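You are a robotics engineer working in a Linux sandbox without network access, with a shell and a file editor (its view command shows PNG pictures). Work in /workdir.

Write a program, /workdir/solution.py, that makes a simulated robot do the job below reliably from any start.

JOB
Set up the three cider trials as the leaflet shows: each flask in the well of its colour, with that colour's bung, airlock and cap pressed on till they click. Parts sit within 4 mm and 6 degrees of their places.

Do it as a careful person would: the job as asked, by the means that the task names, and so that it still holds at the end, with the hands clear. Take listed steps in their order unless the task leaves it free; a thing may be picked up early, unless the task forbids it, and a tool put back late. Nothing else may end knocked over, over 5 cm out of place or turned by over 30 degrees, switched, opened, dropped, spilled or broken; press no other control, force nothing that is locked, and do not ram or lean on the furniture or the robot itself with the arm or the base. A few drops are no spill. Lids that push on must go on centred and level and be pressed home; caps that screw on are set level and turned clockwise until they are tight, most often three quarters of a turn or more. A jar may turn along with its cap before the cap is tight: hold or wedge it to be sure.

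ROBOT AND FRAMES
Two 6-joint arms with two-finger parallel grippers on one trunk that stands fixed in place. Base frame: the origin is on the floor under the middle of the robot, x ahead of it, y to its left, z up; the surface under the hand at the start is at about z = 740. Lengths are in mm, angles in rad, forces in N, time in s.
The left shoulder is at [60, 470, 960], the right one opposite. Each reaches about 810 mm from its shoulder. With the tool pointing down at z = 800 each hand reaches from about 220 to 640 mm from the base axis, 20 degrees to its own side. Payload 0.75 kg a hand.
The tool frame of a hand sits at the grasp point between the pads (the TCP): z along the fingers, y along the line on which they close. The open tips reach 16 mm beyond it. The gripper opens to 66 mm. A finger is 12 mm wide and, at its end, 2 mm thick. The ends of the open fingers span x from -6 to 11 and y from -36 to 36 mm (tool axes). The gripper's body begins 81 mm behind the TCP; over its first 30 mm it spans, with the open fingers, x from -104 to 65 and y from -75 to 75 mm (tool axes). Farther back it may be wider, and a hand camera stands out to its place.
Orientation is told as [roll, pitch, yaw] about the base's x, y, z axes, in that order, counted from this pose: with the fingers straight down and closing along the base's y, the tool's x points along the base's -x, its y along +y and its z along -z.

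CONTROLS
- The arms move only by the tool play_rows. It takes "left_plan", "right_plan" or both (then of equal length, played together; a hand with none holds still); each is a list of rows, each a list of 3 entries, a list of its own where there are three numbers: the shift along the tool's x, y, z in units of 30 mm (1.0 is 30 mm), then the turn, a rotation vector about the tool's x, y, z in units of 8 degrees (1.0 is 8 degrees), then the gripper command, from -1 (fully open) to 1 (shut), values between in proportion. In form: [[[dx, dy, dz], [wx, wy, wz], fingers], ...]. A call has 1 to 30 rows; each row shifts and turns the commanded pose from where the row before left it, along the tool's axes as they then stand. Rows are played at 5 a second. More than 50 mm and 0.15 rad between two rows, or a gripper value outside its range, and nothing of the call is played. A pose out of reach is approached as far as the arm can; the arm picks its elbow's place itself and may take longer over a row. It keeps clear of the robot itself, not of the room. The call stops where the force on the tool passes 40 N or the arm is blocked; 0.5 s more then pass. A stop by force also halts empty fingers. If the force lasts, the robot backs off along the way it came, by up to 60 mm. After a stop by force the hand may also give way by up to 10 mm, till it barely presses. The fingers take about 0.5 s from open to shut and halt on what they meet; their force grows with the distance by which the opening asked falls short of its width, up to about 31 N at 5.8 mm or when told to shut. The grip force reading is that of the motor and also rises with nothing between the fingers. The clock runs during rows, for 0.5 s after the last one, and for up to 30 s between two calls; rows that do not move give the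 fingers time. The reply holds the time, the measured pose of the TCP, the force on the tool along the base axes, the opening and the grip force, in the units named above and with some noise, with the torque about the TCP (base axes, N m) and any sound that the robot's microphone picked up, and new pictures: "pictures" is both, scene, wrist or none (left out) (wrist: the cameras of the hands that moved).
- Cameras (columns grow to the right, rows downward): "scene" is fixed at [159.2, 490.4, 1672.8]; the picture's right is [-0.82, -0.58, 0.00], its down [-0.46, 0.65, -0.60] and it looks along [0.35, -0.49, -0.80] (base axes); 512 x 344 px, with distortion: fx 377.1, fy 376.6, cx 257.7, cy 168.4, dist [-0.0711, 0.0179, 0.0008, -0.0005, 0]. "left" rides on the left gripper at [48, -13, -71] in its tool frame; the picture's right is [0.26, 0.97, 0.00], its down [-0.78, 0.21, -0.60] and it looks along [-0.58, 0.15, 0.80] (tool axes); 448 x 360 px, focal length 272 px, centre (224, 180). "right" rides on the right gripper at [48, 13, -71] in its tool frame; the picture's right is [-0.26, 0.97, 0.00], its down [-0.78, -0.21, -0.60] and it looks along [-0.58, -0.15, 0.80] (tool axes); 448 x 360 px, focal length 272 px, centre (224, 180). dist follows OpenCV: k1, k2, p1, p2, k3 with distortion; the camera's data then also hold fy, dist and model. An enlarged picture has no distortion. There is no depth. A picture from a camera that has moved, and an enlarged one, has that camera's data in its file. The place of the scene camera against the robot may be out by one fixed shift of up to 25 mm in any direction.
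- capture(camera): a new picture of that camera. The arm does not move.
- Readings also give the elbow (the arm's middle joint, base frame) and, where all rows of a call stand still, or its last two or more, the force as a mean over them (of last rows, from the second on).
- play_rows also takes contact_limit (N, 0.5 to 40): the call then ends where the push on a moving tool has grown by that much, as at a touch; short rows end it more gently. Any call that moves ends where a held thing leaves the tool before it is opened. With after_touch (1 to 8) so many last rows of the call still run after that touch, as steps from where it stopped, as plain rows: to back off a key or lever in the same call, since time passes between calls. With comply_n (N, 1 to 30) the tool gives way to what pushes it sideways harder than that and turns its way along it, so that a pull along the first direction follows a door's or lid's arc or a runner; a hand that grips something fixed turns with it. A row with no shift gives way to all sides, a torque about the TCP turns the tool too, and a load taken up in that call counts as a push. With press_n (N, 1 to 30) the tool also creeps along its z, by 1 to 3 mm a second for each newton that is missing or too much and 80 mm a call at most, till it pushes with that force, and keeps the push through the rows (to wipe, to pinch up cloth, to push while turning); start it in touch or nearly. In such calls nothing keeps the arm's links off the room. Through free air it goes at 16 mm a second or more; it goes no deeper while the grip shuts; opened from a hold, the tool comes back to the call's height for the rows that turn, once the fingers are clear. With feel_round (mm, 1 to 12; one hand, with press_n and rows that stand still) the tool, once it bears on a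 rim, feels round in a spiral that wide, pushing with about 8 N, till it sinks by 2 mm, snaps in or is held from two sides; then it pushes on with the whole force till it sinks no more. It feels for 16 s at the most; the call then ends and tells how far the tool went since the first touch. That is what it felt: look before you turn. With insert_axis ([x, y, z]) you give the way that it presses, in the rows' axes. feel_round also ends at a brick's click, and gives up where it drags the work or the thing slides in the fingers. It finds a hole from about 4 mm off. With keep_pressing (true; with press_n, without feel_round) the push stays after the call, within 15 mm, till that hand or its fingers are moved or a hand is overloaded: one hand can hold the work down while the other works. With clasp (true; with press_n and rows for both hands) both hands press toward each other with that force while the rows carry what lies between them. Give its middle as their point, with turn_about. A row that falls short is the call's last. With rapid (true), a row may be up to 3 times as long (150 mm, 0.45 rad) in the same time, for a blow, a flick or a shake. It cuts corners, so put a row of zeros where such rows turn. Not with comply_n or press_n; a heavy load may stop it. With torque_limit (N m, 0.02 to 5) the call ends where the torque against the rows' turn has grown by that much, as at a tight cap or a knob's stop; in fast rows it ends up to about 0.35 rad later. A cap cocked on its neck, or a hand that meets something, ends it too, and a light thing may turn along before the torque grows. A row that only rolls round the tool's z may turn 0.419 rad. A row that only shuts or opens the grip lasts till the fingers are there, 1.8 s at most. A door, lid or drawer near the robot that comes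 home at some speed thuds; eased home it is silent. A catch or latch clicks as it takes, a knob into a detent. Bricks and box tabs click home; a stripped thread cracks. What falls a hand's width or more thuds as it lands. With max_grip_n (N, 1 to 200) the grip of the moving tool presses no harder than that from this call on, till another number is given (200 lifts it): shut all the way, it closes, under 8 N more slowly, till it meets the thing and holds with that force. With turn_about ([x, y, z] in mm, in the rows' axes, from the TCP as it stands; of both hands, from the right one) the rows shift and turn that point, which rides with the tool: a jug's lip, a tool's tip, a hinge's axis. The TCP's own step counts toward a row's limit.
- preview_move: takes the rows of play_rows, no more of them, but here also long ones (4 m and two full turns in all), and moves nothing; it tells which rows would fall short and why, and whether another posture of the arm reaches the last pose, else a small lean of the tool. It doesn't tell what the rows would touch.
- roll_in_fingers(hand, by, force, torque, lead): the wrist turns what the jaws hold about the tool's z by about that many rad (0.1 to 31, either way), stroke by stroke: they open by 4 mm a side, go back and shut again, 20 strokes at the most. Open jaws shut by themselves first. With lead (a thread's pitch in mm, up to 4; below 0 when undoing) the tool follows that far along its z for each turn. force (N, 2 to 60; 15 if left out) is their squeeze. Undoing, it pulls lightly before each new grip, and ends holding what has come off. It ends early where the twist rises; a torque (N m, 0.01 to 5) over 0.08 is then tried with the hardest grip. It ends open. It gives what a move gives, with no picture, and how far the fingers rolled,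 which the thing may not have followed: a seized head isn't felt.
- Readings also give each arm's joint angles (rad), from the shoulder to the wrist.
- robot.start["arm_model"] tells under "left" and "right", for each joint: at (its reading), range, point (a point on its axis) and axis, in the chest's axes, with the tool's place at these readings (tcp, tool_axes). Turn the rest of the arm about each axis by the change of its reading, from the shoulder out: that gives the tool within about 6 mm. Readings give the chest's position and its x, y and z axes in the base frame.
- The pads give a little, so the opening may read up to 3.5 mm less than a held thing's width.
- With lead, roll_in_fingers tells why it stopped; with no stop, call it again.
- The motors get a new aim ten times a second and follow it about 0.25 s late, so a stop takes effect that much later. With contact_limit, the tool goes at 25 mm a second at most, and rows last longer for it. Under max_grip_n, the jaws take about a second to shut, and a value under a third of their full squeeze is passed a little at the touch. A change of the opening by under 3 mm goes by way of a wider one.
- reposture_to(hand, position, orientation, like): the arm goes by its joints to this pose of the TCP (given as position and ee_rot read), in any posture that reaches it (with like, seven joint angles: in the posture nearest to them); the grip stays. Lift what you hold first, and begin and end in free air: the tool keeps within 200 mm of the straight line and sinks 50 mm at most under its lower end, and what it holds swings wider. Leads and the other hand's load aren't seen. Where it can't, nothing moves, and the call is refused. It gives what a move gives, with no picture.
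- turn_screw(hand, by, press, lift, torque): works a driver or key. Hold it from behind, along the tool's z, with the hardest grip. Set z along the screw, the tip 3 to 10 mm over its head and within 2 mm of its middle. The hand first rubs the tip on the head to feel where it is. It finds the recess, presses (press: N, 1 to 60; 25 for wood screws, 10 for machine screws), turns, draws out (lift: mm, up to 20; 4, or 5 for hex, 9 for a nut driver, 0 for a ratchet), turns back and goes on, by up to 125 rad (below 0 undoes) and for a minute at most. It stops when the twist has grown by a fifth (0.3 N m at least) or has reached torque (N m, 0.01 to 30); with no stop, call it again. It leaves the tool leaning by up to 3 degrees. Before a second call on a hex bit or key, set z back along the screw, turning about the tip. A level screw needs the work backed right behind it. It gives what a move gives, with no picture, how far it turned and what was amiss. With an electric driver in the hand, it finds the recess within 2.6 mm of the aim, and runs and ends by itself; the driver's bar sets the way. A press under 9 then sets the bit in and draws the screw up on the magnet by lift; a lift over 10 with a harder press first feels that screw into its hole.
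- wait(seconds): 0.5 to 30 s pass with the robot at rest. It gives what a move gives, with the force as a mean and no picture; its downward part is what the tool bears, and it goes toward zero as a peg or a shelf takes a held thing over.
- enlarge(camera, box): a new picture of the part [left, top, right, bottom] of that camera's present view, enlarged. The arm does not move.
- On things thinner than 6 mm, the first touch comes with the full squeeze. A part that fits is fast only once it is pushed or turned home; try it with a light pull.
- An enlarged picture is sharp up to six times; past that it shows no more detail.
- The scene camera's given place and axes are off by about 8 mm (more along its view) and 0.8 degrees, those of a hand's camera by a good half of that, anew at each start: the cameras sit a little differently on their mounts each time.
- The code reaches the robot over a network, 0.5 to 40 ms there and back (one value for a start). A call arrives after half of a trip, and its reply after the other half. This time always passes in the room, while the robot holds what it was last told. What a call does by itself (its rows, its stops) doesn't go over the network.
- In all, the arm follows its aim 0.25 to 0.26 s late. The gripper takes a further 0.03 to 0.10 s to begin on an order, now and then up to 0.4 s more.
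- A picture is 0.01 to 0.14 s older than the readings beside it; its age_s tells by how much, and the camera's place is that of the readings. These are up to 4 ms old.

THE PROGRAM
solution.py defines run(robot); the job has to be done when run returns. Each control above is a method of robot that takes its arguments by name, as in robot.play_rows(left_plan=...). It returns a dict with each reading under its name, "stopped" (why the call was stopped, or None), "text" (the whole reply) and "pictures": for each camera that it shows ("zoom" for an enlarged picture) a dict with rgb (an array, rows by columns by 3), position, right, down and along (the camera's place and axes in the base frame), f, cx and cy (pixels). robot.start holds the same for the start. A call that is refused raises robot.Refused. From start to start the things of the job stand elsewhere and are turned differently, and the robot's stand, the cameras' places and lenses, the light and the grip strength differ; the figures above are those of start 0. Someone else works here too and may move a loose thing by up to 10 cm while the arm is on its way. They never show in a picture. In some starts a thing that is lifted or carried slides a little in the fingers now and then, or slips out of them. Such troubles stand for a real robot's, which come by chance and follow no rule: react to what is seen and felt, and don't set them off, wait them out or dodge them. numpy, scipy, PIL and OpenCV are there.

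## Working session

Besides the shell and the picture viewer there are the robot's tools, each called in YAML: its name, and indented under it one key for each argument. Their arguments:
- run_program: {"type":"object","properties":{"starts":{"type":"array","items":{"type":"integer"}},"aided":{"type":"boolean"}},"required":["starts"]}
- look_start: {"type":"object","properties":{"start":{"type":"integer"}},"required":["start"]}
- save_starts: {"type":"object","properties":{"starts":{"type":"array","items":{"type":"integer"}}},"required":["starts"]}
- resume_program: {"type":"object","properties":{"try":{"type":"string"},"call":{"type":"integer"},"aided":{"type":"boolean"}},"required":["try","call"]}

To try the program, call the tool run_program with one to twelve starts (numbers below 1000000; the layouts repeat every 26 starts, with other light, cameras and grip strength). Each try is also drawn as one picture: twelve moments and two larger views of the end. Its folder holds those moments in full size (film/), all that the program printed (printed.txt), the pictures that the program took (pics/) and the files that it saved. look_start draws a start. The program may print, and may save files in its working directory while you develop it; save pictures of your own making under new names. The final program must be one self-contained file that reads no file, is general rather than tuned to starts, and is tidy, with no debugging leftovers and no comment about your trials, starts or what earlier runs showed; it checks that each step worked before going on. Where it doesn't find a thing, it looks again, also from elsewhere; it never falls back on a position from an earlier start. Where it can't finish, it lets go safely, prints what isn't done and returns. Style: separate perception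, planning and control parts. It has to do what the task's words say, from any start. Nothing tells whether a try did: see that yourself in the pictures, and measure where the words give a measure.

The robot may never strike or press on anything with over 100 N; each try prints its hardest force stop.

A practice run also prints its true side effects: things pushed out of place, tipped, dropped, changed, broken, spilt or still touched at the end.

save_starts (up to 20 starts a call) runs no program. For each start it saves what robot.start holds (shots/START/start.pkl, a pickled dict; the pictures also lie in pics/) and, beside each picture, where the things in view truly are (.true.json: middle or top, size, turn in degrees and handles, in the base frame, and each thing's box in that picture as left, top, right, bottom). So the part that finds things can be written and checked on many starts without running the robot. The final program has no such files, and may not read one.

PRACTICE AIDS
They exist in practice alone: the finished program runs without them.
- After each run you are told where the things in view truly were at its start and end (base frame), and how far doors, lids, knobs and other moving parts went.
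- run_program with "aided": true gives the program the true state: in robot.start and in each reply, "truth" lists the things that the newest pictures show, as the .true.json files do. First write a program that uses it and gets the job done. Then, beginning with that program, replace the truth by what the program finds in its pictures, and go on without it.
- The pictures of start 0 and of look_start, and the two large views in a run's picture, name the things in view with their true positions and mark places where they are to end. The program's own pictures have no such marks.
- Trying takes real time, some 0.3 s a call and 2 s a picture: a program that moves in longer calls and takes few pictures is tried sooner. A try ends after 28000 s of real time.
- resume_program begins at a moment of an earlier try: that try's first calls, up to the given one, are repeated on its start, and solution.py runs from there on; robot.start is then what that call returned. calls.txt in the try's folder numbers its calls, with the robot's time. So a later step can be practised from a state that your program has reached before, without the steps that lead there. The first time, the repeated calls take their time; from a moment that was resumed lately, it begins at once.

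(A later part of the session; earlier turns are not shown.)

View /workdir/dev/m.png

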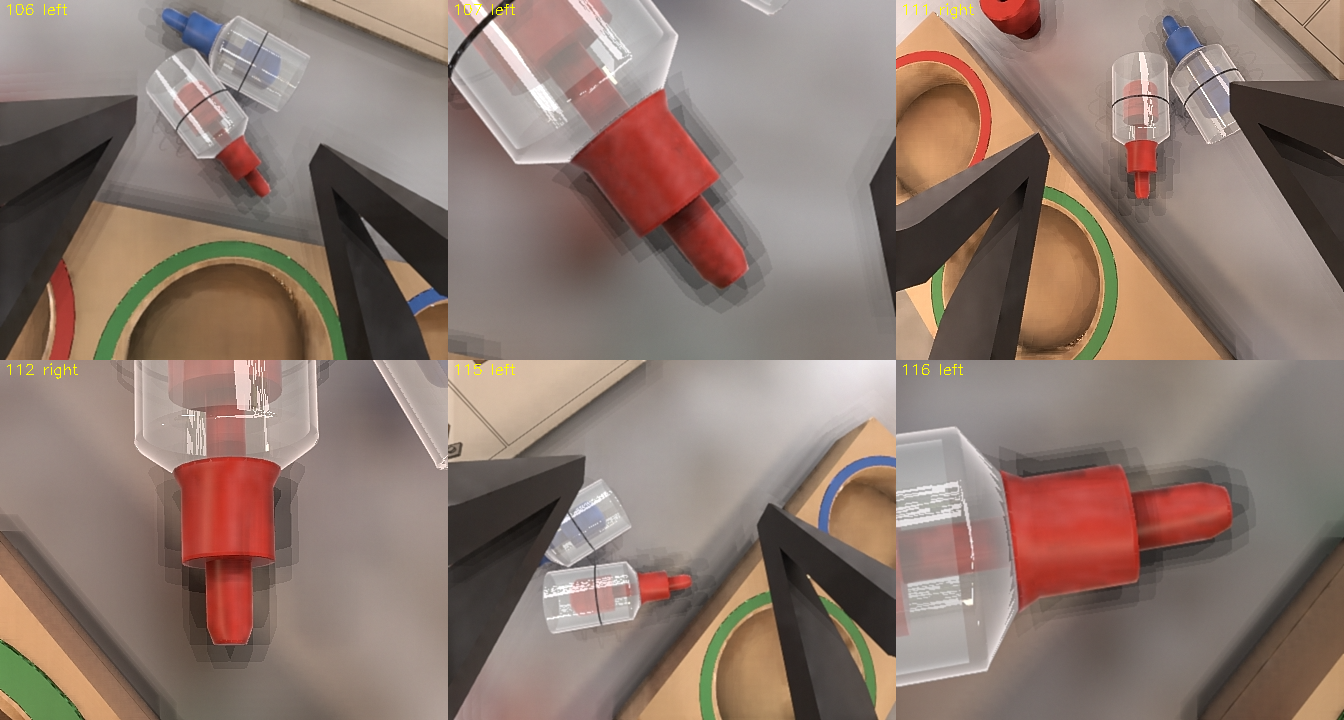

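```bash
cd /workdir; wc -l src/*; cat src/a_geometry.py
```

```text
   347 src/a_geometry.py
   407 src/b_perception.py
   488 src/c_world.py
   566 src/d_planning.py
   194 src/e_control.py
   250 src/f_skills.py
    95 src/g_job.py
  2347 total
"""Sets up the three cider trials: flasks into their wells, then bungs, airlocks and caps.

The parts of this file, in order:
  geometry    poses, convex solids, the shapes of the things and of the hand, arm kinematics
  perception  outlines found in the hand cameras' pictures, and a filter that estimates from
              them where the things are and how far the arms' readings are off
  planning    grasps, places to set a thing down, viewpoints and collision-free paths
  control     arm moves with friction fed forward, grips and presses
  job         the leaflet's steps, each one checked before the next

Lengths are in mm, angles in rad, forces in N. A pose is a 4 x 4 matrix.
"""
import contextlib
import functools
import itertools
import re
from dataclasses import dataclass, field

import cv2
import numpy as np
from scipy import ndimage
from scipy.sparse.csgraph import dijkstra
from scipy.spatial import ConvexHull
from scipy.spatial.transform import Rotation

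# ======================================================================================
# Geometry
# ======================================================================================

DEG = np.pi / 180
UP = np.array([0.0, 0.0, 1.0])
GRAVITY = 9.81
TABLE = 740.0
TABLE_AREA = ((190.0, 860.0), (-720.0, 720.0))
HANDS = ("left", "right")
SIDE = {"left": 1, "right": -1}
COLOURS = ("green", "red", "blue")
FINGERS_DOWN = np.diag([-1.0, 1.0, -1.0])
FULL_OPENING = 66.0


def other(hand):
    return HANDS[1 - HANDS.index(hand)]


def norm(vector):
    return float(np.linalg.norm(vector))


def rotation(vector):
    return cv2.Rodrigues(np.asarray(vector, float))[0]


def rotation_vector(matrix):
    return Rotation.from_matrix(matrix[:3, :3]).as_rotvec()


def turn_about(axis, angles):
    """Rotation matrices about a coordinate axis."""
    i, j = (axis + 1) % 3, (axis + 2) % 3
    matrices = np.zeros(np.shape(angles) + (3, 3))
    matrices[..., axis, axis] = 1
    matrices[..., i, i] = matrices[..., j, j] = np.cos(angles)
    matrices[..., j, i] = np.sin(angles)
    matrices[..., i, j] = -matrices[..., j, i]
    return matrices


turn_x, turn_y, turn_z = (functools.partial(turn_about, axis) for axis in range(3))


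def make_pose(position=np.zeros(3), axes=np.eye(3)):
    pose = np.zeros(np.broadcast_shapes(np.shape(position)[:-1], axes.shape[:-2]) + (4, 4))
    pose[..., :3, :3], pose[..., :3, 3], pose[..., 3, 3] = axes, position, 1
    return pose


def inverse(pose):
    return make_pose(-pose[:3, :3].T @ pose[:3, 3], pose[:3, :3].T)


def transform(pose, points):
    return points @ pose[:3, :3].T + pose[:3, 3]


def shifted(pose, shift):
    return make_pose(pose[..., :3, 3] + shift, pose[..., :3, :3])


def blend(start, end, share):
    turn = rotation(share * rotation_vector(end @ inverse(start)))
    return make_pose(start[:3, 3] + share * (end[:3, 3] - start[:3, 3]), turn @ start[:3, :3])


def angle_between(a, b):
    return float(np.arctan2(norm(np.cross(a, b)), a @ b))


def shortest_turn(a, b):
    """The rotation that takes direction a to direction b."""
    axis = np.cross(a, b)
    return rotation(axis / max(norm(axis), 1e-9) * angle_between(a, b))


def leaning(azimuth, tilt):
    """Tool axes with the fingers leaning from straight down towards the azimuth."""
    return turn_z(azimuth) @ turn_y(-tilt) @ FINGERS_DOWN


def lying(azimuth):
    """Axes of a thing on its side: z level towards the azimuth, y up."""
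    along = np.array([np.cos(azimuth), np.sin(azimuth), 0.0])
    return np.stack([np.cross(UP, along), UP, along], axis=1)


def azimuth_of(vector):
    return float(np.arctan2(vector[1], vector[0]))


def circle(radius, z, count):
    angles = np.linspace(0, 2 * np.pi, count, endpoint=False)
    return np.stack([radius * np.cos(angles), radius * np.sin(angles), np.full(count, z)], axis=1)


def revolved(profile, count=16):
    return np.vstack([circle(radius, z, count) for radius, z in profile])


def box(xs, ys, zs):
    return np.array(list(itertools.product(xs, ys, zs)), float)


class Solid:
    """A convex body, given by its corners."""

    def __init__(self, corners, planes=None):
        if planes is None:
            planes = np.unique(ConvexHull(corners).equations.round(5), axis=0)
        self.corners, self.planes = corners, planes
        self.centre = corners.mean(axis=0)
        self.radius = np.linalg.norm(corners - self.centre, axis=1).max()
        self.top = corners[:, 2].max()

    def at(self, pose):
        normals = self.planes[:, :3] @ pose[:3, :3].T
        offsets = self.planes[:, 3] - normals @ pose[:3, 3]
        return Solid(transform(pose, self.corners), np.column_stack([normals, offsets]))

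    def distance(self, points):
        return (points @ self.planes[:, :3].T + self.planes[:, 3]).max(axis=1)

    def hides(self, eye, points, margin):
        """Which lines of sight pass through the body grown by the margin."""
        start = self.planes[:, :3] @ eye + self.planes[:, 3] - margin
        slope = (points - eye) @ self.planes[:, :3].T
        crossing = -start / np.where(np.abs(slope) < 1e-9, 1e-9, slope)
        enter = np.where(slope < 0, crossing, 0).max(axis=1)
        leave = np.where(slope >= 0, crossing, 1).min(axis=1)
        return np.maximum(enter, 0) < np.minimum(leave, 1)

    def surface(self, spacing):
        """Points spread over the faces, about the given distance apart."""
        points = [self.corners]
        for a, b, c in self.corners[ConvexHull(self.corners).simplices]:
            steps = int(np.ceil(max(norm(a - b), norm(b - c), norm(c - a)) / spacing * 2))
            points += [[a + (b - a) * i / steps + (c - a) * j / steps]
                       for i in range(steps + 1) for j in range(steps + 1 - i)]
        points = np.vstack(points)
        _, first = np.unique(np.round(points / spacing), axis=0, return_index=True)
        return points[np.union1d(first, np.arange(len(self.corners)))]


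class Shape:
    """A kind of thing, with z along its axis from its foot: its body and its coloured parts."""

    def __init__(self, body, marks=(), height=0.0, width=0.0, mass=0.0):
        self.body = [Solid(corners) for corners in body]
        self.marks = list(marks)
        self.height, self.width, self.mass = height, width, mass
        self.skin = np.vstack([solid.surface(12) for solid in self.body] or [np.zeros((1, 3))])


PLUG, HEAD = [(10.5, 0), (12.4, 6), (12.4, 15)], [(17, 15), (17, 28), (16, 29)]
STEM, COLLAR = [(3, 0), (3.8, 4), (3.8, 14)], [(7.8, 14), (7.8, 30)]
CUP = [(8, 30), (16, 34.5), (16, 76)]
LID = [(19.5, 0), (19.5, 14.5), (18.5, 16)]
BELLY, NECK = [(40, 0), (40, 80), (18, 98)], [(18, 98), (18, 130)]
BAND_RADIUS, BAND_HEIGHTS, FOAM_HEIGHT = 40.2, (35.0, 60.0), 73.0
RING_RADII = (44.3, 50.4)
BLOCK = box((-26, 26), (-10, 10), (-85, 85))
LEAFLET_WIDTH, LEAFLET_HEIGHT, LEAFLET_DEPTH, LEAFLET_LEAN = 420.0, 265.0, 193.0, 27 * DEG
RACK_HEIGHT, RACK_REACH, WELL_DEPTH = 32.5, 58.0, 22.5

SHAPES = {
    "flask": Shape([revolved(BELLY), revolved(NECK)],
                   [revolved([(BAND_RADIUS, z) for z in BAND_HEIGHTS], 36)], 130, 36, 0.5),
    "bung": Shape([revolved(PLUG), revolved(HEAD)],
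                  [revolved(PLUG, 36), revolved(HEAD, 36)], 29, 34, 0.02),
    "airlock": Shape([revolved(STEM), revolved(COLLAR), revolved(CUP)],
                     [revolved(STEM, 24), revolved(COLLAR, 24)], 76, 32, 0.02),
    "cap": Shape([revolved(LID)], [revolved(LID, 36)], 16, 39, 0.01),
    "well": Shape([], [circle(RING_RADII[1], 0, 36)]),
    "stand": Shape([BLOCK], [BLOCK]),
}
PARTS = ("bung", "airlock", "cap")
STACK = ("flask",) + PARTS
REST_HEIGHT = {"flask": 0, "bung": 0, "airlock": 16, "cap": 0, "well": RACK_HEIGHT, "stand": 10}
LYING_KINDS = ("airlock", "stand")
SEAT_HEIGHT = {"flask": -WELL_DEPTH, "bung": 116.5, "airlock": 14.5, "cap": 66.0}
SEAT_DEPTH = {"flask": WELL_DEPTH, "bung": 13.5, "airlock": 14.5, "cap": 10.0}

# The hand in its tool frame. A finger is given from its pad outwards, along +y.
TIP_Z, TIP_X = 14.7, (-0.3, 9.1)
FINGER_END = np.array([(x, y, TIP_Z) for x in TIP_X for y in (-0.35, 2.6)]
                      + [(-12.6, 2.6, -24), (20.5, 2.6, -24), (-12.6, 17.3, -24), (17.5, 17.3, -24)])
FINGER_ROOT = np.vstack([FINGER_END[4:], box((-29, 31), (3, 28), (-50, -58)),
                         box((-24, 24), (3, 26), (-80,))])
FINGER = [Solid(FINGER_END), Solid(FINGER_ROOT)]
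HAND_BODY = [Solid(corners) for corners in (
    box((-25, 25), (-75, 75), (-102, -80)),
    box((-28, 28), (-26, 26), (-225, -102)),
    np.vstack([box((-104, -70), (-25, 25), (-135, -104)), box((-60, -25), (-25, 25), (-146, -120))]),
    np.vstack([box((44, 68), (-27, 27), (-82,)), box((56,), (-27, 27), (-94, -70)),
               box((25,), (-10, 10), (-98, -88))]))]
FINGER_SKIN = np.vstack([FINGER[0].surface(6), FINGER[1].surface(14)])
BODY_SKIN = np.vstack([solid.surface(16) for solid in HAND_BODY])
FOREARM_RADIUS = 38.0


def finger_frames(opening):
    """The frames of the two fingers in the tool frame; the second one is mirrored."""
    return [make_pose([0, side * opening / 2, 0], np.diag([1.0, side, 1.0])) for side in (1, -1)]


def finger_solids(tool, opening):
    return [solid.at(tool @ frame) for frame in finger_frames(opening) for solid in FINGER]


def finger_skin(opening):
    skin = FINGER_SKIN + [0, opening / 2, 0]
    return np.vstack([skin, skin * [1, -1, 1]])


def backed_out(tool, distance):
    """The tool raised along its pads, so that open fingers slide past what lies between them."""
    way = UP - tool[..., 2, 1:2] * tool[..., :3, 1]
    return shifted(tool, distance * way / (np.linalg.norm(way, axis=-1, keepdims=True) + 1e-9))


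OPEN_HAND_SKIN = np.vstack([finger_skin(FULL_OPENING), BODY_SKIN])


class Kinematics:
    """One arm. Joints: waist, shoulder, elbow, forearm roll, wrist pitch, wrist roll."""

    TOOL_AXES = np.array([[0.0, 0, 1], [0, 1, 0], [-1, 0, 0]])
    JOINTS = [0, 1, 3, 4, 5, 6]
    END_MARGINS = np.array([0.1, 0.02, 0.1, 0.1, 0.1, 0.1])
    LEAST_WRIST_BEND = 0.22
    LEAST_ELBOW_BEND = 0.26
    MOST_FOREARM_ROLL = 2.0

    def __init__(self, model, chest):
        points = np.array(model["point"]) + chest
        self.shoulder = points[1]
        upper_arm = points[3] - points[1]
        self.upper, self.fore = norm(upper_arm), norm(points[5] - points[3])
        self.hand = norm(np.array(model["tcp"]) + chest - points[5])
        mirror = np.sign(model["axis"][0][2])
        self.signs = np.array([mirror, 1, 1, mirror, 1, mirror])
        waist, shoulder = self.from_reading(model["at"])[:2]
        self.crank = np.arctan2(upper_arm @ turn_z(waist)[:, 0], upper_arm[2]) - shoulder
        ranges = np.sort(np.array(model["range"])[self.JOINTS] * self.signs[:, None], axis=1)
        self.low, self.high = ranges[:, 0] + self.END_MARGINS, ranges[:, 1] - self.END_MARGINS
        self.low[2], self.low[4] = self.crank + self.LEAST_ELBOW_BEND, self.LEAST_WRIST_BEND
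        self.low[3], self.high[3] = -self.MOST_FOREARM_ROLL, self.MOST_FOREARM_ROLL

    def from_reading(self, angles):
        return np.array(angles)[self.JOINTS] * self.signs

    def links(self, q):
        """The elbow, the wrist, the forearm's axes and the tool's pose."""
        waist = turn_z(q[..., 0])
        elbow = self.shoulder + (waist @ turn_y(q[..., 1] + self.crank))[..., 2] * self.upper
        forearm = waist @ turn_y(q[..., 1] + q[..., 2] - np.pi / 2)
        wrist = elbow + forearm[..., 0] * self.fore
        axes = forearm @ turn_x(q[..., 3]) @ turn_y(q[..., 4]) @ turn_x(q[..., 5]) @ self.TOOL_AXES
        return elbow, wrist, forearm, make_pose(wrist + axes[..., 2] * self.hand, axes)

    def forward(self, q):
        return self.links(q)[3]

    def solve(self, tools):
        """Joint angles with the elbow up and the wrist bent down; NaN where a pose is too far."""
        to_wrist = tools[..., :3, 3] - tools[..., :3, 2] * self.hand - self.shoulder
        span = np.linalg.norm(to_wrist, axis=-1)
        span = np.where((span > 100) & (span < self.upper + self.fore), span, np.nan)
        bend = np.arccos((span ** 2 - self.upper ** 2 - self.fore ** 2) / (2 * self.upper * self.fore))
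        lift = np.arctan2(self.fore * np.sin(bend), self.upper + self.fore * np.cos(bend))
        waist, elbow = np.arctan2(to_wrist[..., 1], to_wrist[..., 0]), bend + self.crank
        shoulder = np.arccos(to_wrist[..., 2] / span) - lift - self.crank
        forearm = turn_z(waist) @ turn_y(shoulder + elbow - np.pi / 2)
        m = np.swapaxes(forearm, -1, -2) @ tools[..., :3, :3] @ self.TOOL_AXES.T
        return np.stack([waist, shoulder, elbow, np.arctan2(m[..., 1, 0], -m[..., 2, 0]),
                         np.arccos(np.clip(m[..., 0, 0], -1, 1)), np.arctan2(m[..., 0, 1], m[..., 0, 2])], axis=-1)

    def allows(self, q, slack=0.0):
        """Whether postures keep clear of the joints' ends and of singularities."""
        return np.all((q >= self.low - slack) & (q <= self.high + slack), axis=-1)

    def strain(self, q, pressing):
        """How ill postures suit fine work: stretched, near a singularity, or soft in the forearm's roll."""
        stretched = np.maximum(0.6 - (q[..., 2] - self.crank), 0) / 0.34
        straight_wrist = np.maximum(0.5 - q[..., 4], 0) / 0.28
        sway = np.abs(np.sin(q[..., 3]) * np.sin(q[..., 4]))
        return (0.6 * stretched ** 2 + 0.6 * straight_wrist ** 2 + (4 if pressing else 0.5) * sway
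                + 0.2 * q[..., 3] ** 2 + 0.05 * q[..., 5] ** 2)

    def efforts(self, postures, lever=200):
        """How far the hand moves from each posture to the next; a turn counts as at the end of the lever."""
        tools = self.forward(postures)
        cosines = ((tools[1:, ..., :3, :3] * tools[:-1, ..., :3, :3]).sum(axis=(-1, -2)) - 1) / 2
        shifts = np.linalg.norm(np.diff(tools[..., :3, 3], axis=0), axis=-1)
        return np.maximum(shifts, lever * np.arccos(cosines.clip(-1, 1)))

    def effort(self, a, b):
        return self.efforts(np.linspace(a, b, 4)).sum(axis=0)

    def gravity(self, q, load):
        """Rough torques (N m) of the arm's weight and of a load (kg) about the joints."""
        elbow, wrist, forearm, tool = self.links(q)
        masses = [(0.8, (self.shoulder + elbow) / 2), (0.7, (elbow + wrist) / 2),
                  (0.8, tool[..., :3, 3] - 120 * tool[..., :3, 2]), (load, tool[..., :3, 3])]
        joints = [(forearm[..., 1], self.shoulder, 0), (forearm[..., 1], elbow, 1),
                  (forearm[..., 0], wrist, 2), ((forearm @ turn_x(q[..., 3]))[..., 1], wrist, 2)]
        torques = np.zeros(q.shape)
        for j, (axis, pivot, first) in enumerate(joints, start=1):
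            lever = sum(mass * (centre - pivot) for mass, centre in masses[first:])
            torques[..., j] = GRAVITY / 1000 * (lever[..., 0] * axis[..., 1] - lever[..., 1] * axis[..., 0])
        return torques

    def forearm_solid(self, q):
        elbow, _, forearm, _ = self.links(q)
        sides = (-FOREARM_RADIUS, FOREARM_RADIUS)
        return Solid(transform(make_pose(elbow, forearm), box((-40, self.fore), sides, sides)))
```

```bash
cd /workdir; cat src/e_control.py
```

```text
# ======================================================================================
# Control
# ======================================================================================

class Setback(Exception):
    """A step did not work out; it may be tried again."""


class Arm:
    """Moves one arm. Its aim, the commanded posture, runs ahead of the joints by their sag and friction."""

    OWN_SAG = np.array([0, 3.6, 1.5, 28, 5.9, 0]) * 1e-3
    LOAD_SAG = np.array([0, 4.7, 6.0, 60, 19, 0]) * 1e-3
    FRICTION = np.array([4.5, 1.3, 3.3, 1.3, 1.5, 4.0]) * 1e-3
    FRICTION_PER_TORQUE = np.array([0, 1.6, 0.7, 0, 0, 0]) * 1e-3
    RUN_INS = circle(2.2, 0, 12)

    def __init__(self, robot, hand):
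        self.robot, self.world, self.hand = robot, robot.world, hand
        self.model = self.world.arms[hand]
        self.kinematics = self.model.kinematics
        self.aim, self.borne, self.fingers = None, 0.0, -1.0

    @property
    def q(self):
        return self.model.state.q

    @property
    def opening(self):
        return self.model.state.opening

    def read(self, reply):
        q = self.kinematics.solve(read_pose(reply, self.hand))
        rough = self.kinematics.from_reading(reply[f"{self.hand}_joint angles"])
        if not np.abs(q - rough).max() < 0.03:
            q = rough
        if self.aim is None:
            self.aim = self.aim_at_rest(q, self.borne)
        self.model.take(ArmState(q, reply[f"{self.hand}_opening"], self.kinematics.gravity(q, self.borne)))

    # ---- the joints' softness

    def aim_at_rest(self, q, load):
        """The aim that would hold the posture if there were no friction."""
        own = self.kinematics.gravity(q, 0.0)
        return q - self.OWN_SAG * own - self.LOAD_SAG * (self.kinematics.gravity(q, load) - own)

    def friction(self, q):
        """How far the aim must run ahead of each joint before that moves."""
        return self.FRICTION + self.FRICTION_PER_TORQUE * np.abs(self.kinematics.gravity(q, self.borne))

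    def lag(self):
        return self.aim - self.aim_at_rest(self.q, self.borne)

    # ---- rows

    def row(self, step=np.eye(4)):
        return [(step[:3, 3] / 30).tolist(), (rotation_vector(step) / (8 * DEG)).tolist(), self.fingers]

    def rows_through(self, aims):
        poses, rows = self.kinematics.forward(aims), []
        for before, after in zip(poses, poses[1:]):
            step = inverse(before) @ after
            parts = int(max(norm(step[:3, 3]) / 48, norm(rotation_vector(step)) / 0.145)) + 1
            stations = [blend(before, after, share) for share in np.linspace(0, 1, parts + 1)]
            rows += [self.row(inverse(a) @ b) for a, b in zip(stations, stations[1:])]
        return rows + [self.row()]

    def play(self, aims):
        """Takes the aim through these, and notices if the arm is stopped or a held thing is gone."""
        aims = np.array([self.aim, *aims])
        if np.isnan(aims).any():
            raise Setback(f"the {self.hand} hand cannot reach that far")
        rows = self.rows_through(aims)
        for part in np.array_split(np.arange(len(rows)), -(-len(rows) // 30)):
            reply = self.robot.call("play_rows", **{f"{self.hand}_plan": [rows[i] for i in part]}, pictures="none")
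            held = self.world.held_by(self.hand)
            if held and self.opening < 5:
                self.world.lost(held)
                self.borne, self.aim = 0.0, self.aim_at_rest(self.q, 0.0)
                raise Setback(f"the {held} slipped out of the fingers")
            if reply["stopped"]:
                self.aim = self.aim_at_rest(self.q, self.borne)
                raise Setback(f"the {self.hand} hand was stopped: {reply['stopped']}")
        self.aim = aims[-1]

    def set_opening(self, opening):
        self.fingers = float(np.clip(1 - 2 * opening / FULL_OPENING, -1, 1))
        self.play([])

    # ---- moves by the joints

    def follow(self, path, push=None):
        """Goes through joint readings: in free air, or in touch and bearing down with the push."""
        lag, aims = self.lag(), []
        self.borne = self.world.load(self.hand) - (push or 0) / GRAVITY
        for before, q in zip([self.q, *path], path):
            lag = np.clip(lag + 6 * (q - before), -self.friction(q), self.friction(q))
            aims.append(self.aim_at_rest(q, self.borne) + lag)
        self.play(aims)
        if push is None:
            # A joint that has just run trails by its friction, any other by no more; the rest is the model's error.
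            friction = self.friction(self.q)
            lag = np.where(np.abs(lag) > 0.9 * friction, lag, self.lag().clip(-friction, friction))
            self.aim = self.aim_at_rest(self.q, self.borne) + lag

    def paced(self, start, poses, pace):
        """Joint readings from the start through true poses, at most pace mm apart, eased in and out."""
        corners = np.vstack([start, self.model.reading_for(np.array(poses), self.world.load(self.hand))])
        if np.isnan(corners).any():
            raise Setback(f"the {self.hand} hand cannot reach that far")
        effort = np.cumsum([0, *(self.kinematics.efforts(corners, lever=300) + 1e-6)])
        count = int(effort[-1] / pace) + 1
        speed = np.convolve(np.ones(count), np.ones(3 if count > 2 else 1))
        stations = np.cumsum(speed) / speed.sum() * effort[-1]
        return [*np.column_stack([np.interp(stations, effort, joint) for joint in corners.T])]

    def travel(self, legs):
        """Goes along the legs of a path; each is a row of true postures."""
        path, pace = [self.q], 30 if self.world.held_by(self.hand) else 45
        for leg in legs:
            path += self.paced(path[-1], self.kinematics.forward(leg[1:]), pace)
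        self.follow(path[1:])

    def slide(self, goal, push=None):
        """Goes straight to a true pose."""
        start = self.model.tool()
        count = int(norm(goal[:3, 3] - start[:3, 3]) / 25) + 1
        self.follow(self.paced(self.q, [blend(start, goal, (i + 1) / count) for i in range(count)], pace=12), push)

    def rise(self, height):
        self.slide(shifted(self.model.tool(), UP * height))

    def relax(self):
        """Stops pushing and stops bearing, and stays where it is."""
        self.borne = 0.0
        self.play([self.aim_at_rest(self.q, 0.0)])

    # ---- fine moves

    def run_in(self, goal):
        """A pose a little above the goal, from which waist, shoulder and elbow all have some way to run."""
        starts = shifted(backed_out(goal, 6), self.RUN_INS)
        changes = self.kinematics.solve(np.vstack([shifted(goal, np.eye(3)), starts])) - self.kinematics.solve(goal)
        strokes = np.abs(changes[3:, :3]) / np.linalg.norm(changes[:3, :3], axis=0)
        return starts[np.nan_to_num(strokes.min(axis=1)).argmax()]

    def settle(self, goal, point, tolerance):
        """Comes down to a true pose till a point of the tool is within the tolerance of its place there.

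        Each try takes the same run-in, so that friction holds the joints back alike and the miss can be made good.
        """
        start = self.run_in(goal)
        for attempt in range(4):
            path = self.paced(self.q, [start], pace=12)
            self.follow(path + path[-1:] + self.paced(path[-1], [blend(start, goal, 0.65)], pace=12)
                        + self.paced(path[-1], [goal], pace=12))
            miss = transform(goal, point) - transform(self.model.tool(), point)
            if norm(miss / tolerance) < 1 or attempt and miss[2] < -5:
                break
        if norm(miss / tolerance) > 2.5:
            raise Setback(f"the {self.hand} hand does not get where it is sent")


class Robot:
    """The two arms and their cameras; every reply goes into the world model."""

    def __init__(self, robot, world):
        self.robot, self.world = robot, world
        self.arms = {hand: Arm(self, hand) for hand in HANDS}
        self.read(robot.start)

    def read(self, reply):
        for hand, arm in self.arms.items():
            if f"{hand}_position" in reply:
                arm.read(reply)
        if re.search("snap|click", str(reply.get("heard"))):
            self.world.heard_click()

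    def call(self, control, **arguments):
        try:
            reply = getattr(self.robot, control)(**arguments)
        except self.robot.Refused as refusal:
            raise Setback(f"{control} was refused: {refusal}") from refusal
        self.read(reply)
        return reply

    def picture(self, hand, window=None):
        """A new picture of a hand's camera, or an enlarged one of a window of its view."""
        if window is None:
            data = self.call("capture", camera=hand)["pictures"][hand]
        else:
            data = self.call("enlarge", camera=hand, box=window)["pictures"]["zoom"]
        return Picture(hand, data, {name: arm.state for name, arm in self.world.arms.items()})
```

```bash
cd /workdir; cat src/f_skills.py
```

```text
class Skills:
    """What the hands can do: go somewhere, look, search, take a thing, set it down, press it home."""

    PUSHES = {"flask": (0, 0, 0, 0, 7), "part": (0, 0, 2, 4, 7, 10, 13, 16, 20, 24)}
    MOUTH_TOLERANCE = np.array([1.1, 1.1, 2.5])

    def __init__(self, robot):
        self.world = World(robot.start)
        self.robot = Robot(robot, self.world)
        self.planner = Planner(self.world)
        self.arms = self.robot.arms

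    # ---- moving

    def go(self, hand, q):
        """Takes an arm to a posture on a free path; the other arm gives way if it must."""
        path = None if self.planner.in_the_way(hand, q) else self.planner.route(hand, q)
        if path is None:
            self.park(other(hand))
            path = self.planner.route(hand, q)
        self.travel(hand, path)

    def park(self, hand):
        """Takes an arm out of the way; if the other one bars that, the other one goes first."""
        parking = self.planner.parking(hand)
        if np.abs(self.arms[hand].q - parking).max() > 0.15:
            path = self.planner.route(hand, parking)
            if path is None:
                self.travel(other(hand), self.planner.route(other(hand), self.planner.parking(other(hand))))
            self.travel(hand, path or self.planner.route(hand, parking))

    def travel(self, hand, path):
        if path is None:
            raise Setback(f"the {hand} hand has no free path")
        self.arms[hand].travel(path)

    # ---- looking

    def look_closely(self, hand, things, margin=9):
        """Takes a picture that is enlarged around the things; tells which of them were seen."""
        marks = np.vstack([transform(self.world.pose(thing), mark) for thing in things for mark in thing.shape.marks])
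        window = self.planner.window(hand, (marks[:, None] + box(*[(-margin, margin)] * 3)).reshape(-1, 3))
        return self.world.observe(self.robot.picture(hand, window), things)

    def look_around(self, hand):
        """Takes a whole picture, and a closer one of each patch that may be a missing thing."""
        picture = self.robot.picture(hand)
        seen = self.world.observe(picture)
        for thing in [thing for thing in seen if not thing.place and thing.kind in STACK]:
            for hint in self.world.candidates(thing, picture)[:1]:
                window = self.planner.window(hand, transform(hint.pose, thing.shape.skin * 1.5))
                if window and hint.match > 0.45:
                    seen.update(self.world.observe(self.robot.picture(hand, window), [thing]))
        return seen

    def survey(self):
        """Calibrates the cameras and finds the rack, the leaflet and the loose things."""
        for hand in HANDS:
            self.arms[hand].set_opening(FULL_OPENING)
            self.park(hand)
        search, pictures = Search(self.planner, list(self.world.things.values())), []
        for hand in HANDS:
            for _ in range(6):
                self.go(*search.next_view([hand]))
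                pictures.append(self.robot.picture(hand))
            self.world.calibrate_camera([picture for picture in pictures if picture.hand == hand])
        wells = [self.world.things["well", colour] for colour in COLOURS]
        self.world.review(pictures * 2, wells)
        self.world.locate_leaflet(pictures)
        while not (self.world.leaflet and all(well.place for well in wells)) and (view := search.next_view(HANDS)):
            self.go(*view)
            pictures.append(self.robot.picture(view[0]))
            self.world.observe(pictures[-1], wells)
            self.world.locate_leaflet(pictures)
        for well in self.world.known("well"):
            well.place = "stack"
        self.world.review(pictures)
        self.search(search)

    def search(self, search):
        """Looks from one new place after another till nothing is missing or nothing is left unseen."""
        while any(not thing.place for thing in search.chances) and (view := search.next_view(HANDS)):
            self.go(*view)
            self.look_around(view[0])

    def find(self, thing):
        """Searches for the thing if it is missing, and for any flask that could be knocked over."""
        missing = [t for t in self.world.things.values()
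                   if not t.place and (t is thing or t.kind == "flask" and t.last_seen is not None)]
        if missing:
            self.search(Search(self.planner, missing))
        if not thing.place:
            raise Setback(f"the {thing} is nowhere to be seen")

    # ---- taking

    def approach(self, thing, plan):
        """Looks at the thing with the hand that is to take it, and plans anew from what it sees."""
        checked_by = None
        for _ in range(6):
            self.find(thing)
            transfer = plan(thing)
            if not transfer or transfer.take.hand == checked_by:
                return transfer
            hand, q = transfer.take.hand, transfer.take.q
            if self.planner.in_the_way(hand, q):
                self.park(other(hand))
            view = dict(elevations=(25, 50), distance=230) if thing.kind == "flask" else dict(elevations=(45, 85))
            path = self.planner.path_to_view(hand, [thing], q, **view)
            if path:
                self.travel(hand, path)
                seen = self.look_around(hand)[thing]
                if thing.place and not (self.look_closely(hand, [thing])[thing] or seen):
                    self.world.lost(thing)
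            checked_by = hand if thing.place else None
        raise Setback(f"the {thing} could not be made out")

    def take(self, thing, stance):
        """Comes down on the thing, grips it and lifts it."""
        hand, arm = stance.hand, self.arms[stance.hand]
        first = self.world.pose(thing)

        def above(height):
            return backed_out(self.world.pose(thing) @ inverse(first) @ stance.tool, height)

        arm.set_opening(stance.opening)
        self.go(hand, arm.kinematics.solve(above(40)))
        self.make_sure_of(thing, hand, first)
        arm.slide(above(14))
        self.make_sure_of(thing, hand, first)
        arm.settle(above(0), TIP_CENTRE, np.array([2.0, 2.0, 1.8]))
        arm.set_opening(0)
        width = arm.opening
        if not stance.grip.widths[0] - 5 < width < stance.grip.widths[1] + 2.5:
            arm.set_opening(stance.opening)
            raise Setback(f"the fingers shut to {width:.0f} mm and not on the {thing}")
        self.world.grasped(thing, hand, stance.grip.square)
        if thing.kind == "flask" and (nearer := self.planner.drawn_in(thing)) is not None:
            arm.slide(nearer)
        arm.rise(45)

    def make_sure_of(self, thing, hand, pose):
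        """A last look at a thing that is about to be taken."""
        if self.world.share_in_sight(thing, hand) > 0.3:
            seen = self.world.observe(self.robot.picture(hand), [thing])[thing]
            if seen is False or norm(self.world.pose(thing)[:3, 3] - pose[:3, 3]) > 10:
                raise Setback(f"the {thing} is not where it was")

    # ---- bringing

    def tool_for(self, thing, pose, height=0.0):
        """The tool's pose that puts a held thing's foot and axis that high over the pose, with the least turn."""
        now = self.world.pose(thing)
        goal = make_pose(pose[:3, 3] + UP * height, shortest_turn(now[:3, 2], pose[:3, 2]) @ now[:3, :3])
        return goal @ inverse(self.world.local_pose(thing))

    def over_seat(self, thing, height):
        return self.tool_for(thing, self.world.seat(thing), height)

    def carry(self, thing, stance, height):
        """Brings a held thing to that height over the stance, and sees how it lies in the fingers."""
        hand = stance.hand
        self.go(hand, self.arms[hand].kinematics.solve(shifted(stance.tool, UP * height)))
        self.world.may_have_slid(thing, 2, 3 * DEG)
        if thing.kind in PARTS and self.world.share_in_sight(thing, hand) > 0.3:
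            self.sight_held(hand, [thing])

    def sight_held(self, hand, things):
        """Looks at a held thing, the first one given, and more widely if it has slid."""
        if self.look_closely(hand, things)[things[0]] is False:
            self.world.may_have_slid(things[0], 6, 10 * DEG)
            self.look_closely(hand, things, margin=25)

    def landmarks(self, thing):
        """A held thing, and the part of its stack that shows best where it is to go."""
        support = self.world.support(thing)
        return [thing, self.world.support(support) if support.kind == "airlock" else support]

    def watch(self, thing):
        """Looks at a held thing and its stack from two sides with the other hand's camera."""
        watcher, pair, across = other(thing.place), self.landmarks(thing), None
        for _ in range(2):
            path = self.planner.path_to_view(watcher, pair, across=across, elevations=(10, 40), distance=250)
            if path is None:
                break
            self.travel(watcher, path)
            self.look_around(watcher)
            self.sight_held(watcher, pair)
            eye = self.arms[watcher].model.camera()[:3, 3]
            across = turn_z(azimuth_of(self.world.mark_centre(thing) - eye))[:, 0]

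    def glance(self, thing):
        """One more look by the other hand's camera from where it is."""
        watcher = other(thing.place)
        if self.world.share_in_sight(thing, watcher) > 0.3:
            self.sight_held(watcher, self.landmarks(thing))

    def line_up(self, thing):
        """Brings a held thing's foot just over the mouth into which it is to go."""
        arm, depth = self.arms[thing.place], SEAT_DEPTH[thing.kind]
        arm.slide(self.over_seat(thing, depth + 16))
        self.watch(thing)
        arm.slide(self.over_seat(thing, depth + 9))
        self.world.may_have_slid(thing, 0.5, 0.5 * DEG)
        self.glance(thing)
        arm.settle(self.over_seat(thing, depth + 4), self.world.local_pose(thing)[:3, 3], self.MOUTH_TOLERANCE)

    def press(self, thing):
        """Lowers a lined-up thing into its seat and bears down, harder and harder; tells whether it is home."""
        arm, depth = self.arms[thing.place], SEAT_DEPTH[thing.kind]
        for push in self.PUSHES["flask" if thing.kind == "flask" else "part"]:
            height = self.world.off_seat(thing)[2]
            if thing.clicked or height > depth - 3.5 and push > 2:
                break
            arm.slide(self.over_seat(thing, max(height - 8, -1)), push)
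        arm.relax()
        if thing.kind == "flask":
            self.world.may_have_slid(thing, 2, DEG)
            self.glance(thing)
            return self.world.off_seat(thing)[2] < 4
        self.world.may_have_shifted(thing.colour)
        return thing.clicked

    def put_home(self, thing, stance):
        """Puts a held thing into its seat and lets go of it there."""
        depth = SEAT_DEPTH[thing.kind]
        self.carry(thing, stance, depth + 30)
        for _ in range(3):
            self.line_up(thing)
            if self.press(thing):
                return self.let_go(thing, "stack", stance.opening)
            self.arms[stance.hand].rise(depth + 16 - self.world.off_seat(thing)[2])
            self.world.may_have_slid(thing, 2, 3 * DEG)
        raise Setback(f"the {thing} does not go home")

    def set_down(self, thing, stance):
        """Leaves a held thing on the table."""
        arm = self.arms[stance.hand]
        self.carry(thing, stance, 40)
        arm.slide(self.tool_for(thing, stance.pose, 10))
        arm.slide(self.tool_for(thing, stance.pose, -2), push=1.5 + GRAVITY * thing.shape.mass)
        arm.relax()
        self.let_go(thing, "table", stance.opening)

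    def let_go(self, thing, place, opening):
        arm = self.arms[thing.place]
        self.world.released(thing, place)
        arm.set_opening(opening)
        arm.slide(backed_out(arm.model.tool(), 45))
        arm.set_opening(FULL_OPENING)
```

```bash
cd /workdir; cat src/g_job.py
```

```text
# ======================================================================================
# The job
# ======================================================================================

class Job:
    """The leaflet's steps: all flasks, then all bungs, all airlocks and all caps."""

    TRIES = 7

    def __init__(self, robot):
        self.skills = Skills(robot)
        self.world, self.planner = self.skills.world, self.skills.planner
        self.steps = [self.world.things[kind, colour] for kind in STACK for colour in COLOURS]
        self.reasons = {}

    def do(self):
        self.persist(self.skills.survey)
        parts = self.world.known(*PARTS)
        while part := self.planner.next_to_move(parts):
            parts.remove(part)
            self.persist(self.bring_forward, part)
        for thing in self.steps:
            if self.world.support(thing).place == "stack":
                self.persist(self.install, thing)

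    def persist(self, action, *things):
        """Repeats an action till it goes through, or gives it up."""
        for _ in range(self.TRIES):
            try:
                return action(*things)
            except Setback as setback:
                self.reasons.update(dict.fromkeys(things, str(setback)))
                for hand in HANDS:
                    with contextlib.suppress(Setback):
                        self.back_off(hand)

    def back_off(self, hand):
        """Lifts a hand that is close to anything, without pulling out what has clicked home."""
        arm, held = self.skills.arms[hand], self.world.held_by(hand)
        if held and held.clicked:
            arm.relax()
            self.skills.let_go(held, "stack", arm.opening + 2 * FINGER_GAP)
        if not self.planner.is_clear(hand):
            arm.rise(45)
        if not held and arm.opening < FULL_OPENING - 3:
            arm.set_opening(FULL_OPENING)

    def empty_hands(self):
        for thing in filter(None, map(self.world.held_by, HANDS)):
            stance = self.planner.put_away(thing)
            if not stance:
                raise Setback(f"there is no place to leave the {thing}")
            self.skills.set_down(thing, stance)

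    def bring_forward(self, part):
        """Moves a part to a spot where it will be easy to take once the stacks stand."""
        if part.place not in HANDS:
            self.empty_hands()
            if transfer := self.skills.approach(part, self.planner.pick_up):
                self.skills.take(part, transfer.take)
        self.empty_hands()

    def install(self, thing):
        """Takes a thing to its seat, by way of the table if it needs another hand or grip."""
        for _ in range(4):
            self.empty_hands()
            if thing.place == "stack":
                return
            transfer = self.skills.approach(thing, self.planner.next_transfer)
            if not transfer:
                break
            self.skills.take(thing, transfer.take)
            if transfer.bring:
                return self.skills.put_home(thing, transfer.bring)
        raise Setback(f"no hand can bring the {thing} to its place")

    def finish(self):
        """Takes the hands away and tells what is not done."""
        self.persist(self.empty_hands)
        for hand in HANDS:
            with contextlib.suppress(Setback):
                self.skills.park(hand)
        undone = [thing for thing in self.steps if thing.place != "stack"]
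        for thing in undone:
            print(f"Not done: the {thing} is not in place; {self.reasons.get(thing, 'what it goes on is not there')}.")
        if not undone:
            print("The three trials are set up.")


def run(robot):
    job = Job(robot)
    try:
        job.do()
    finally:
        job.finish()
```

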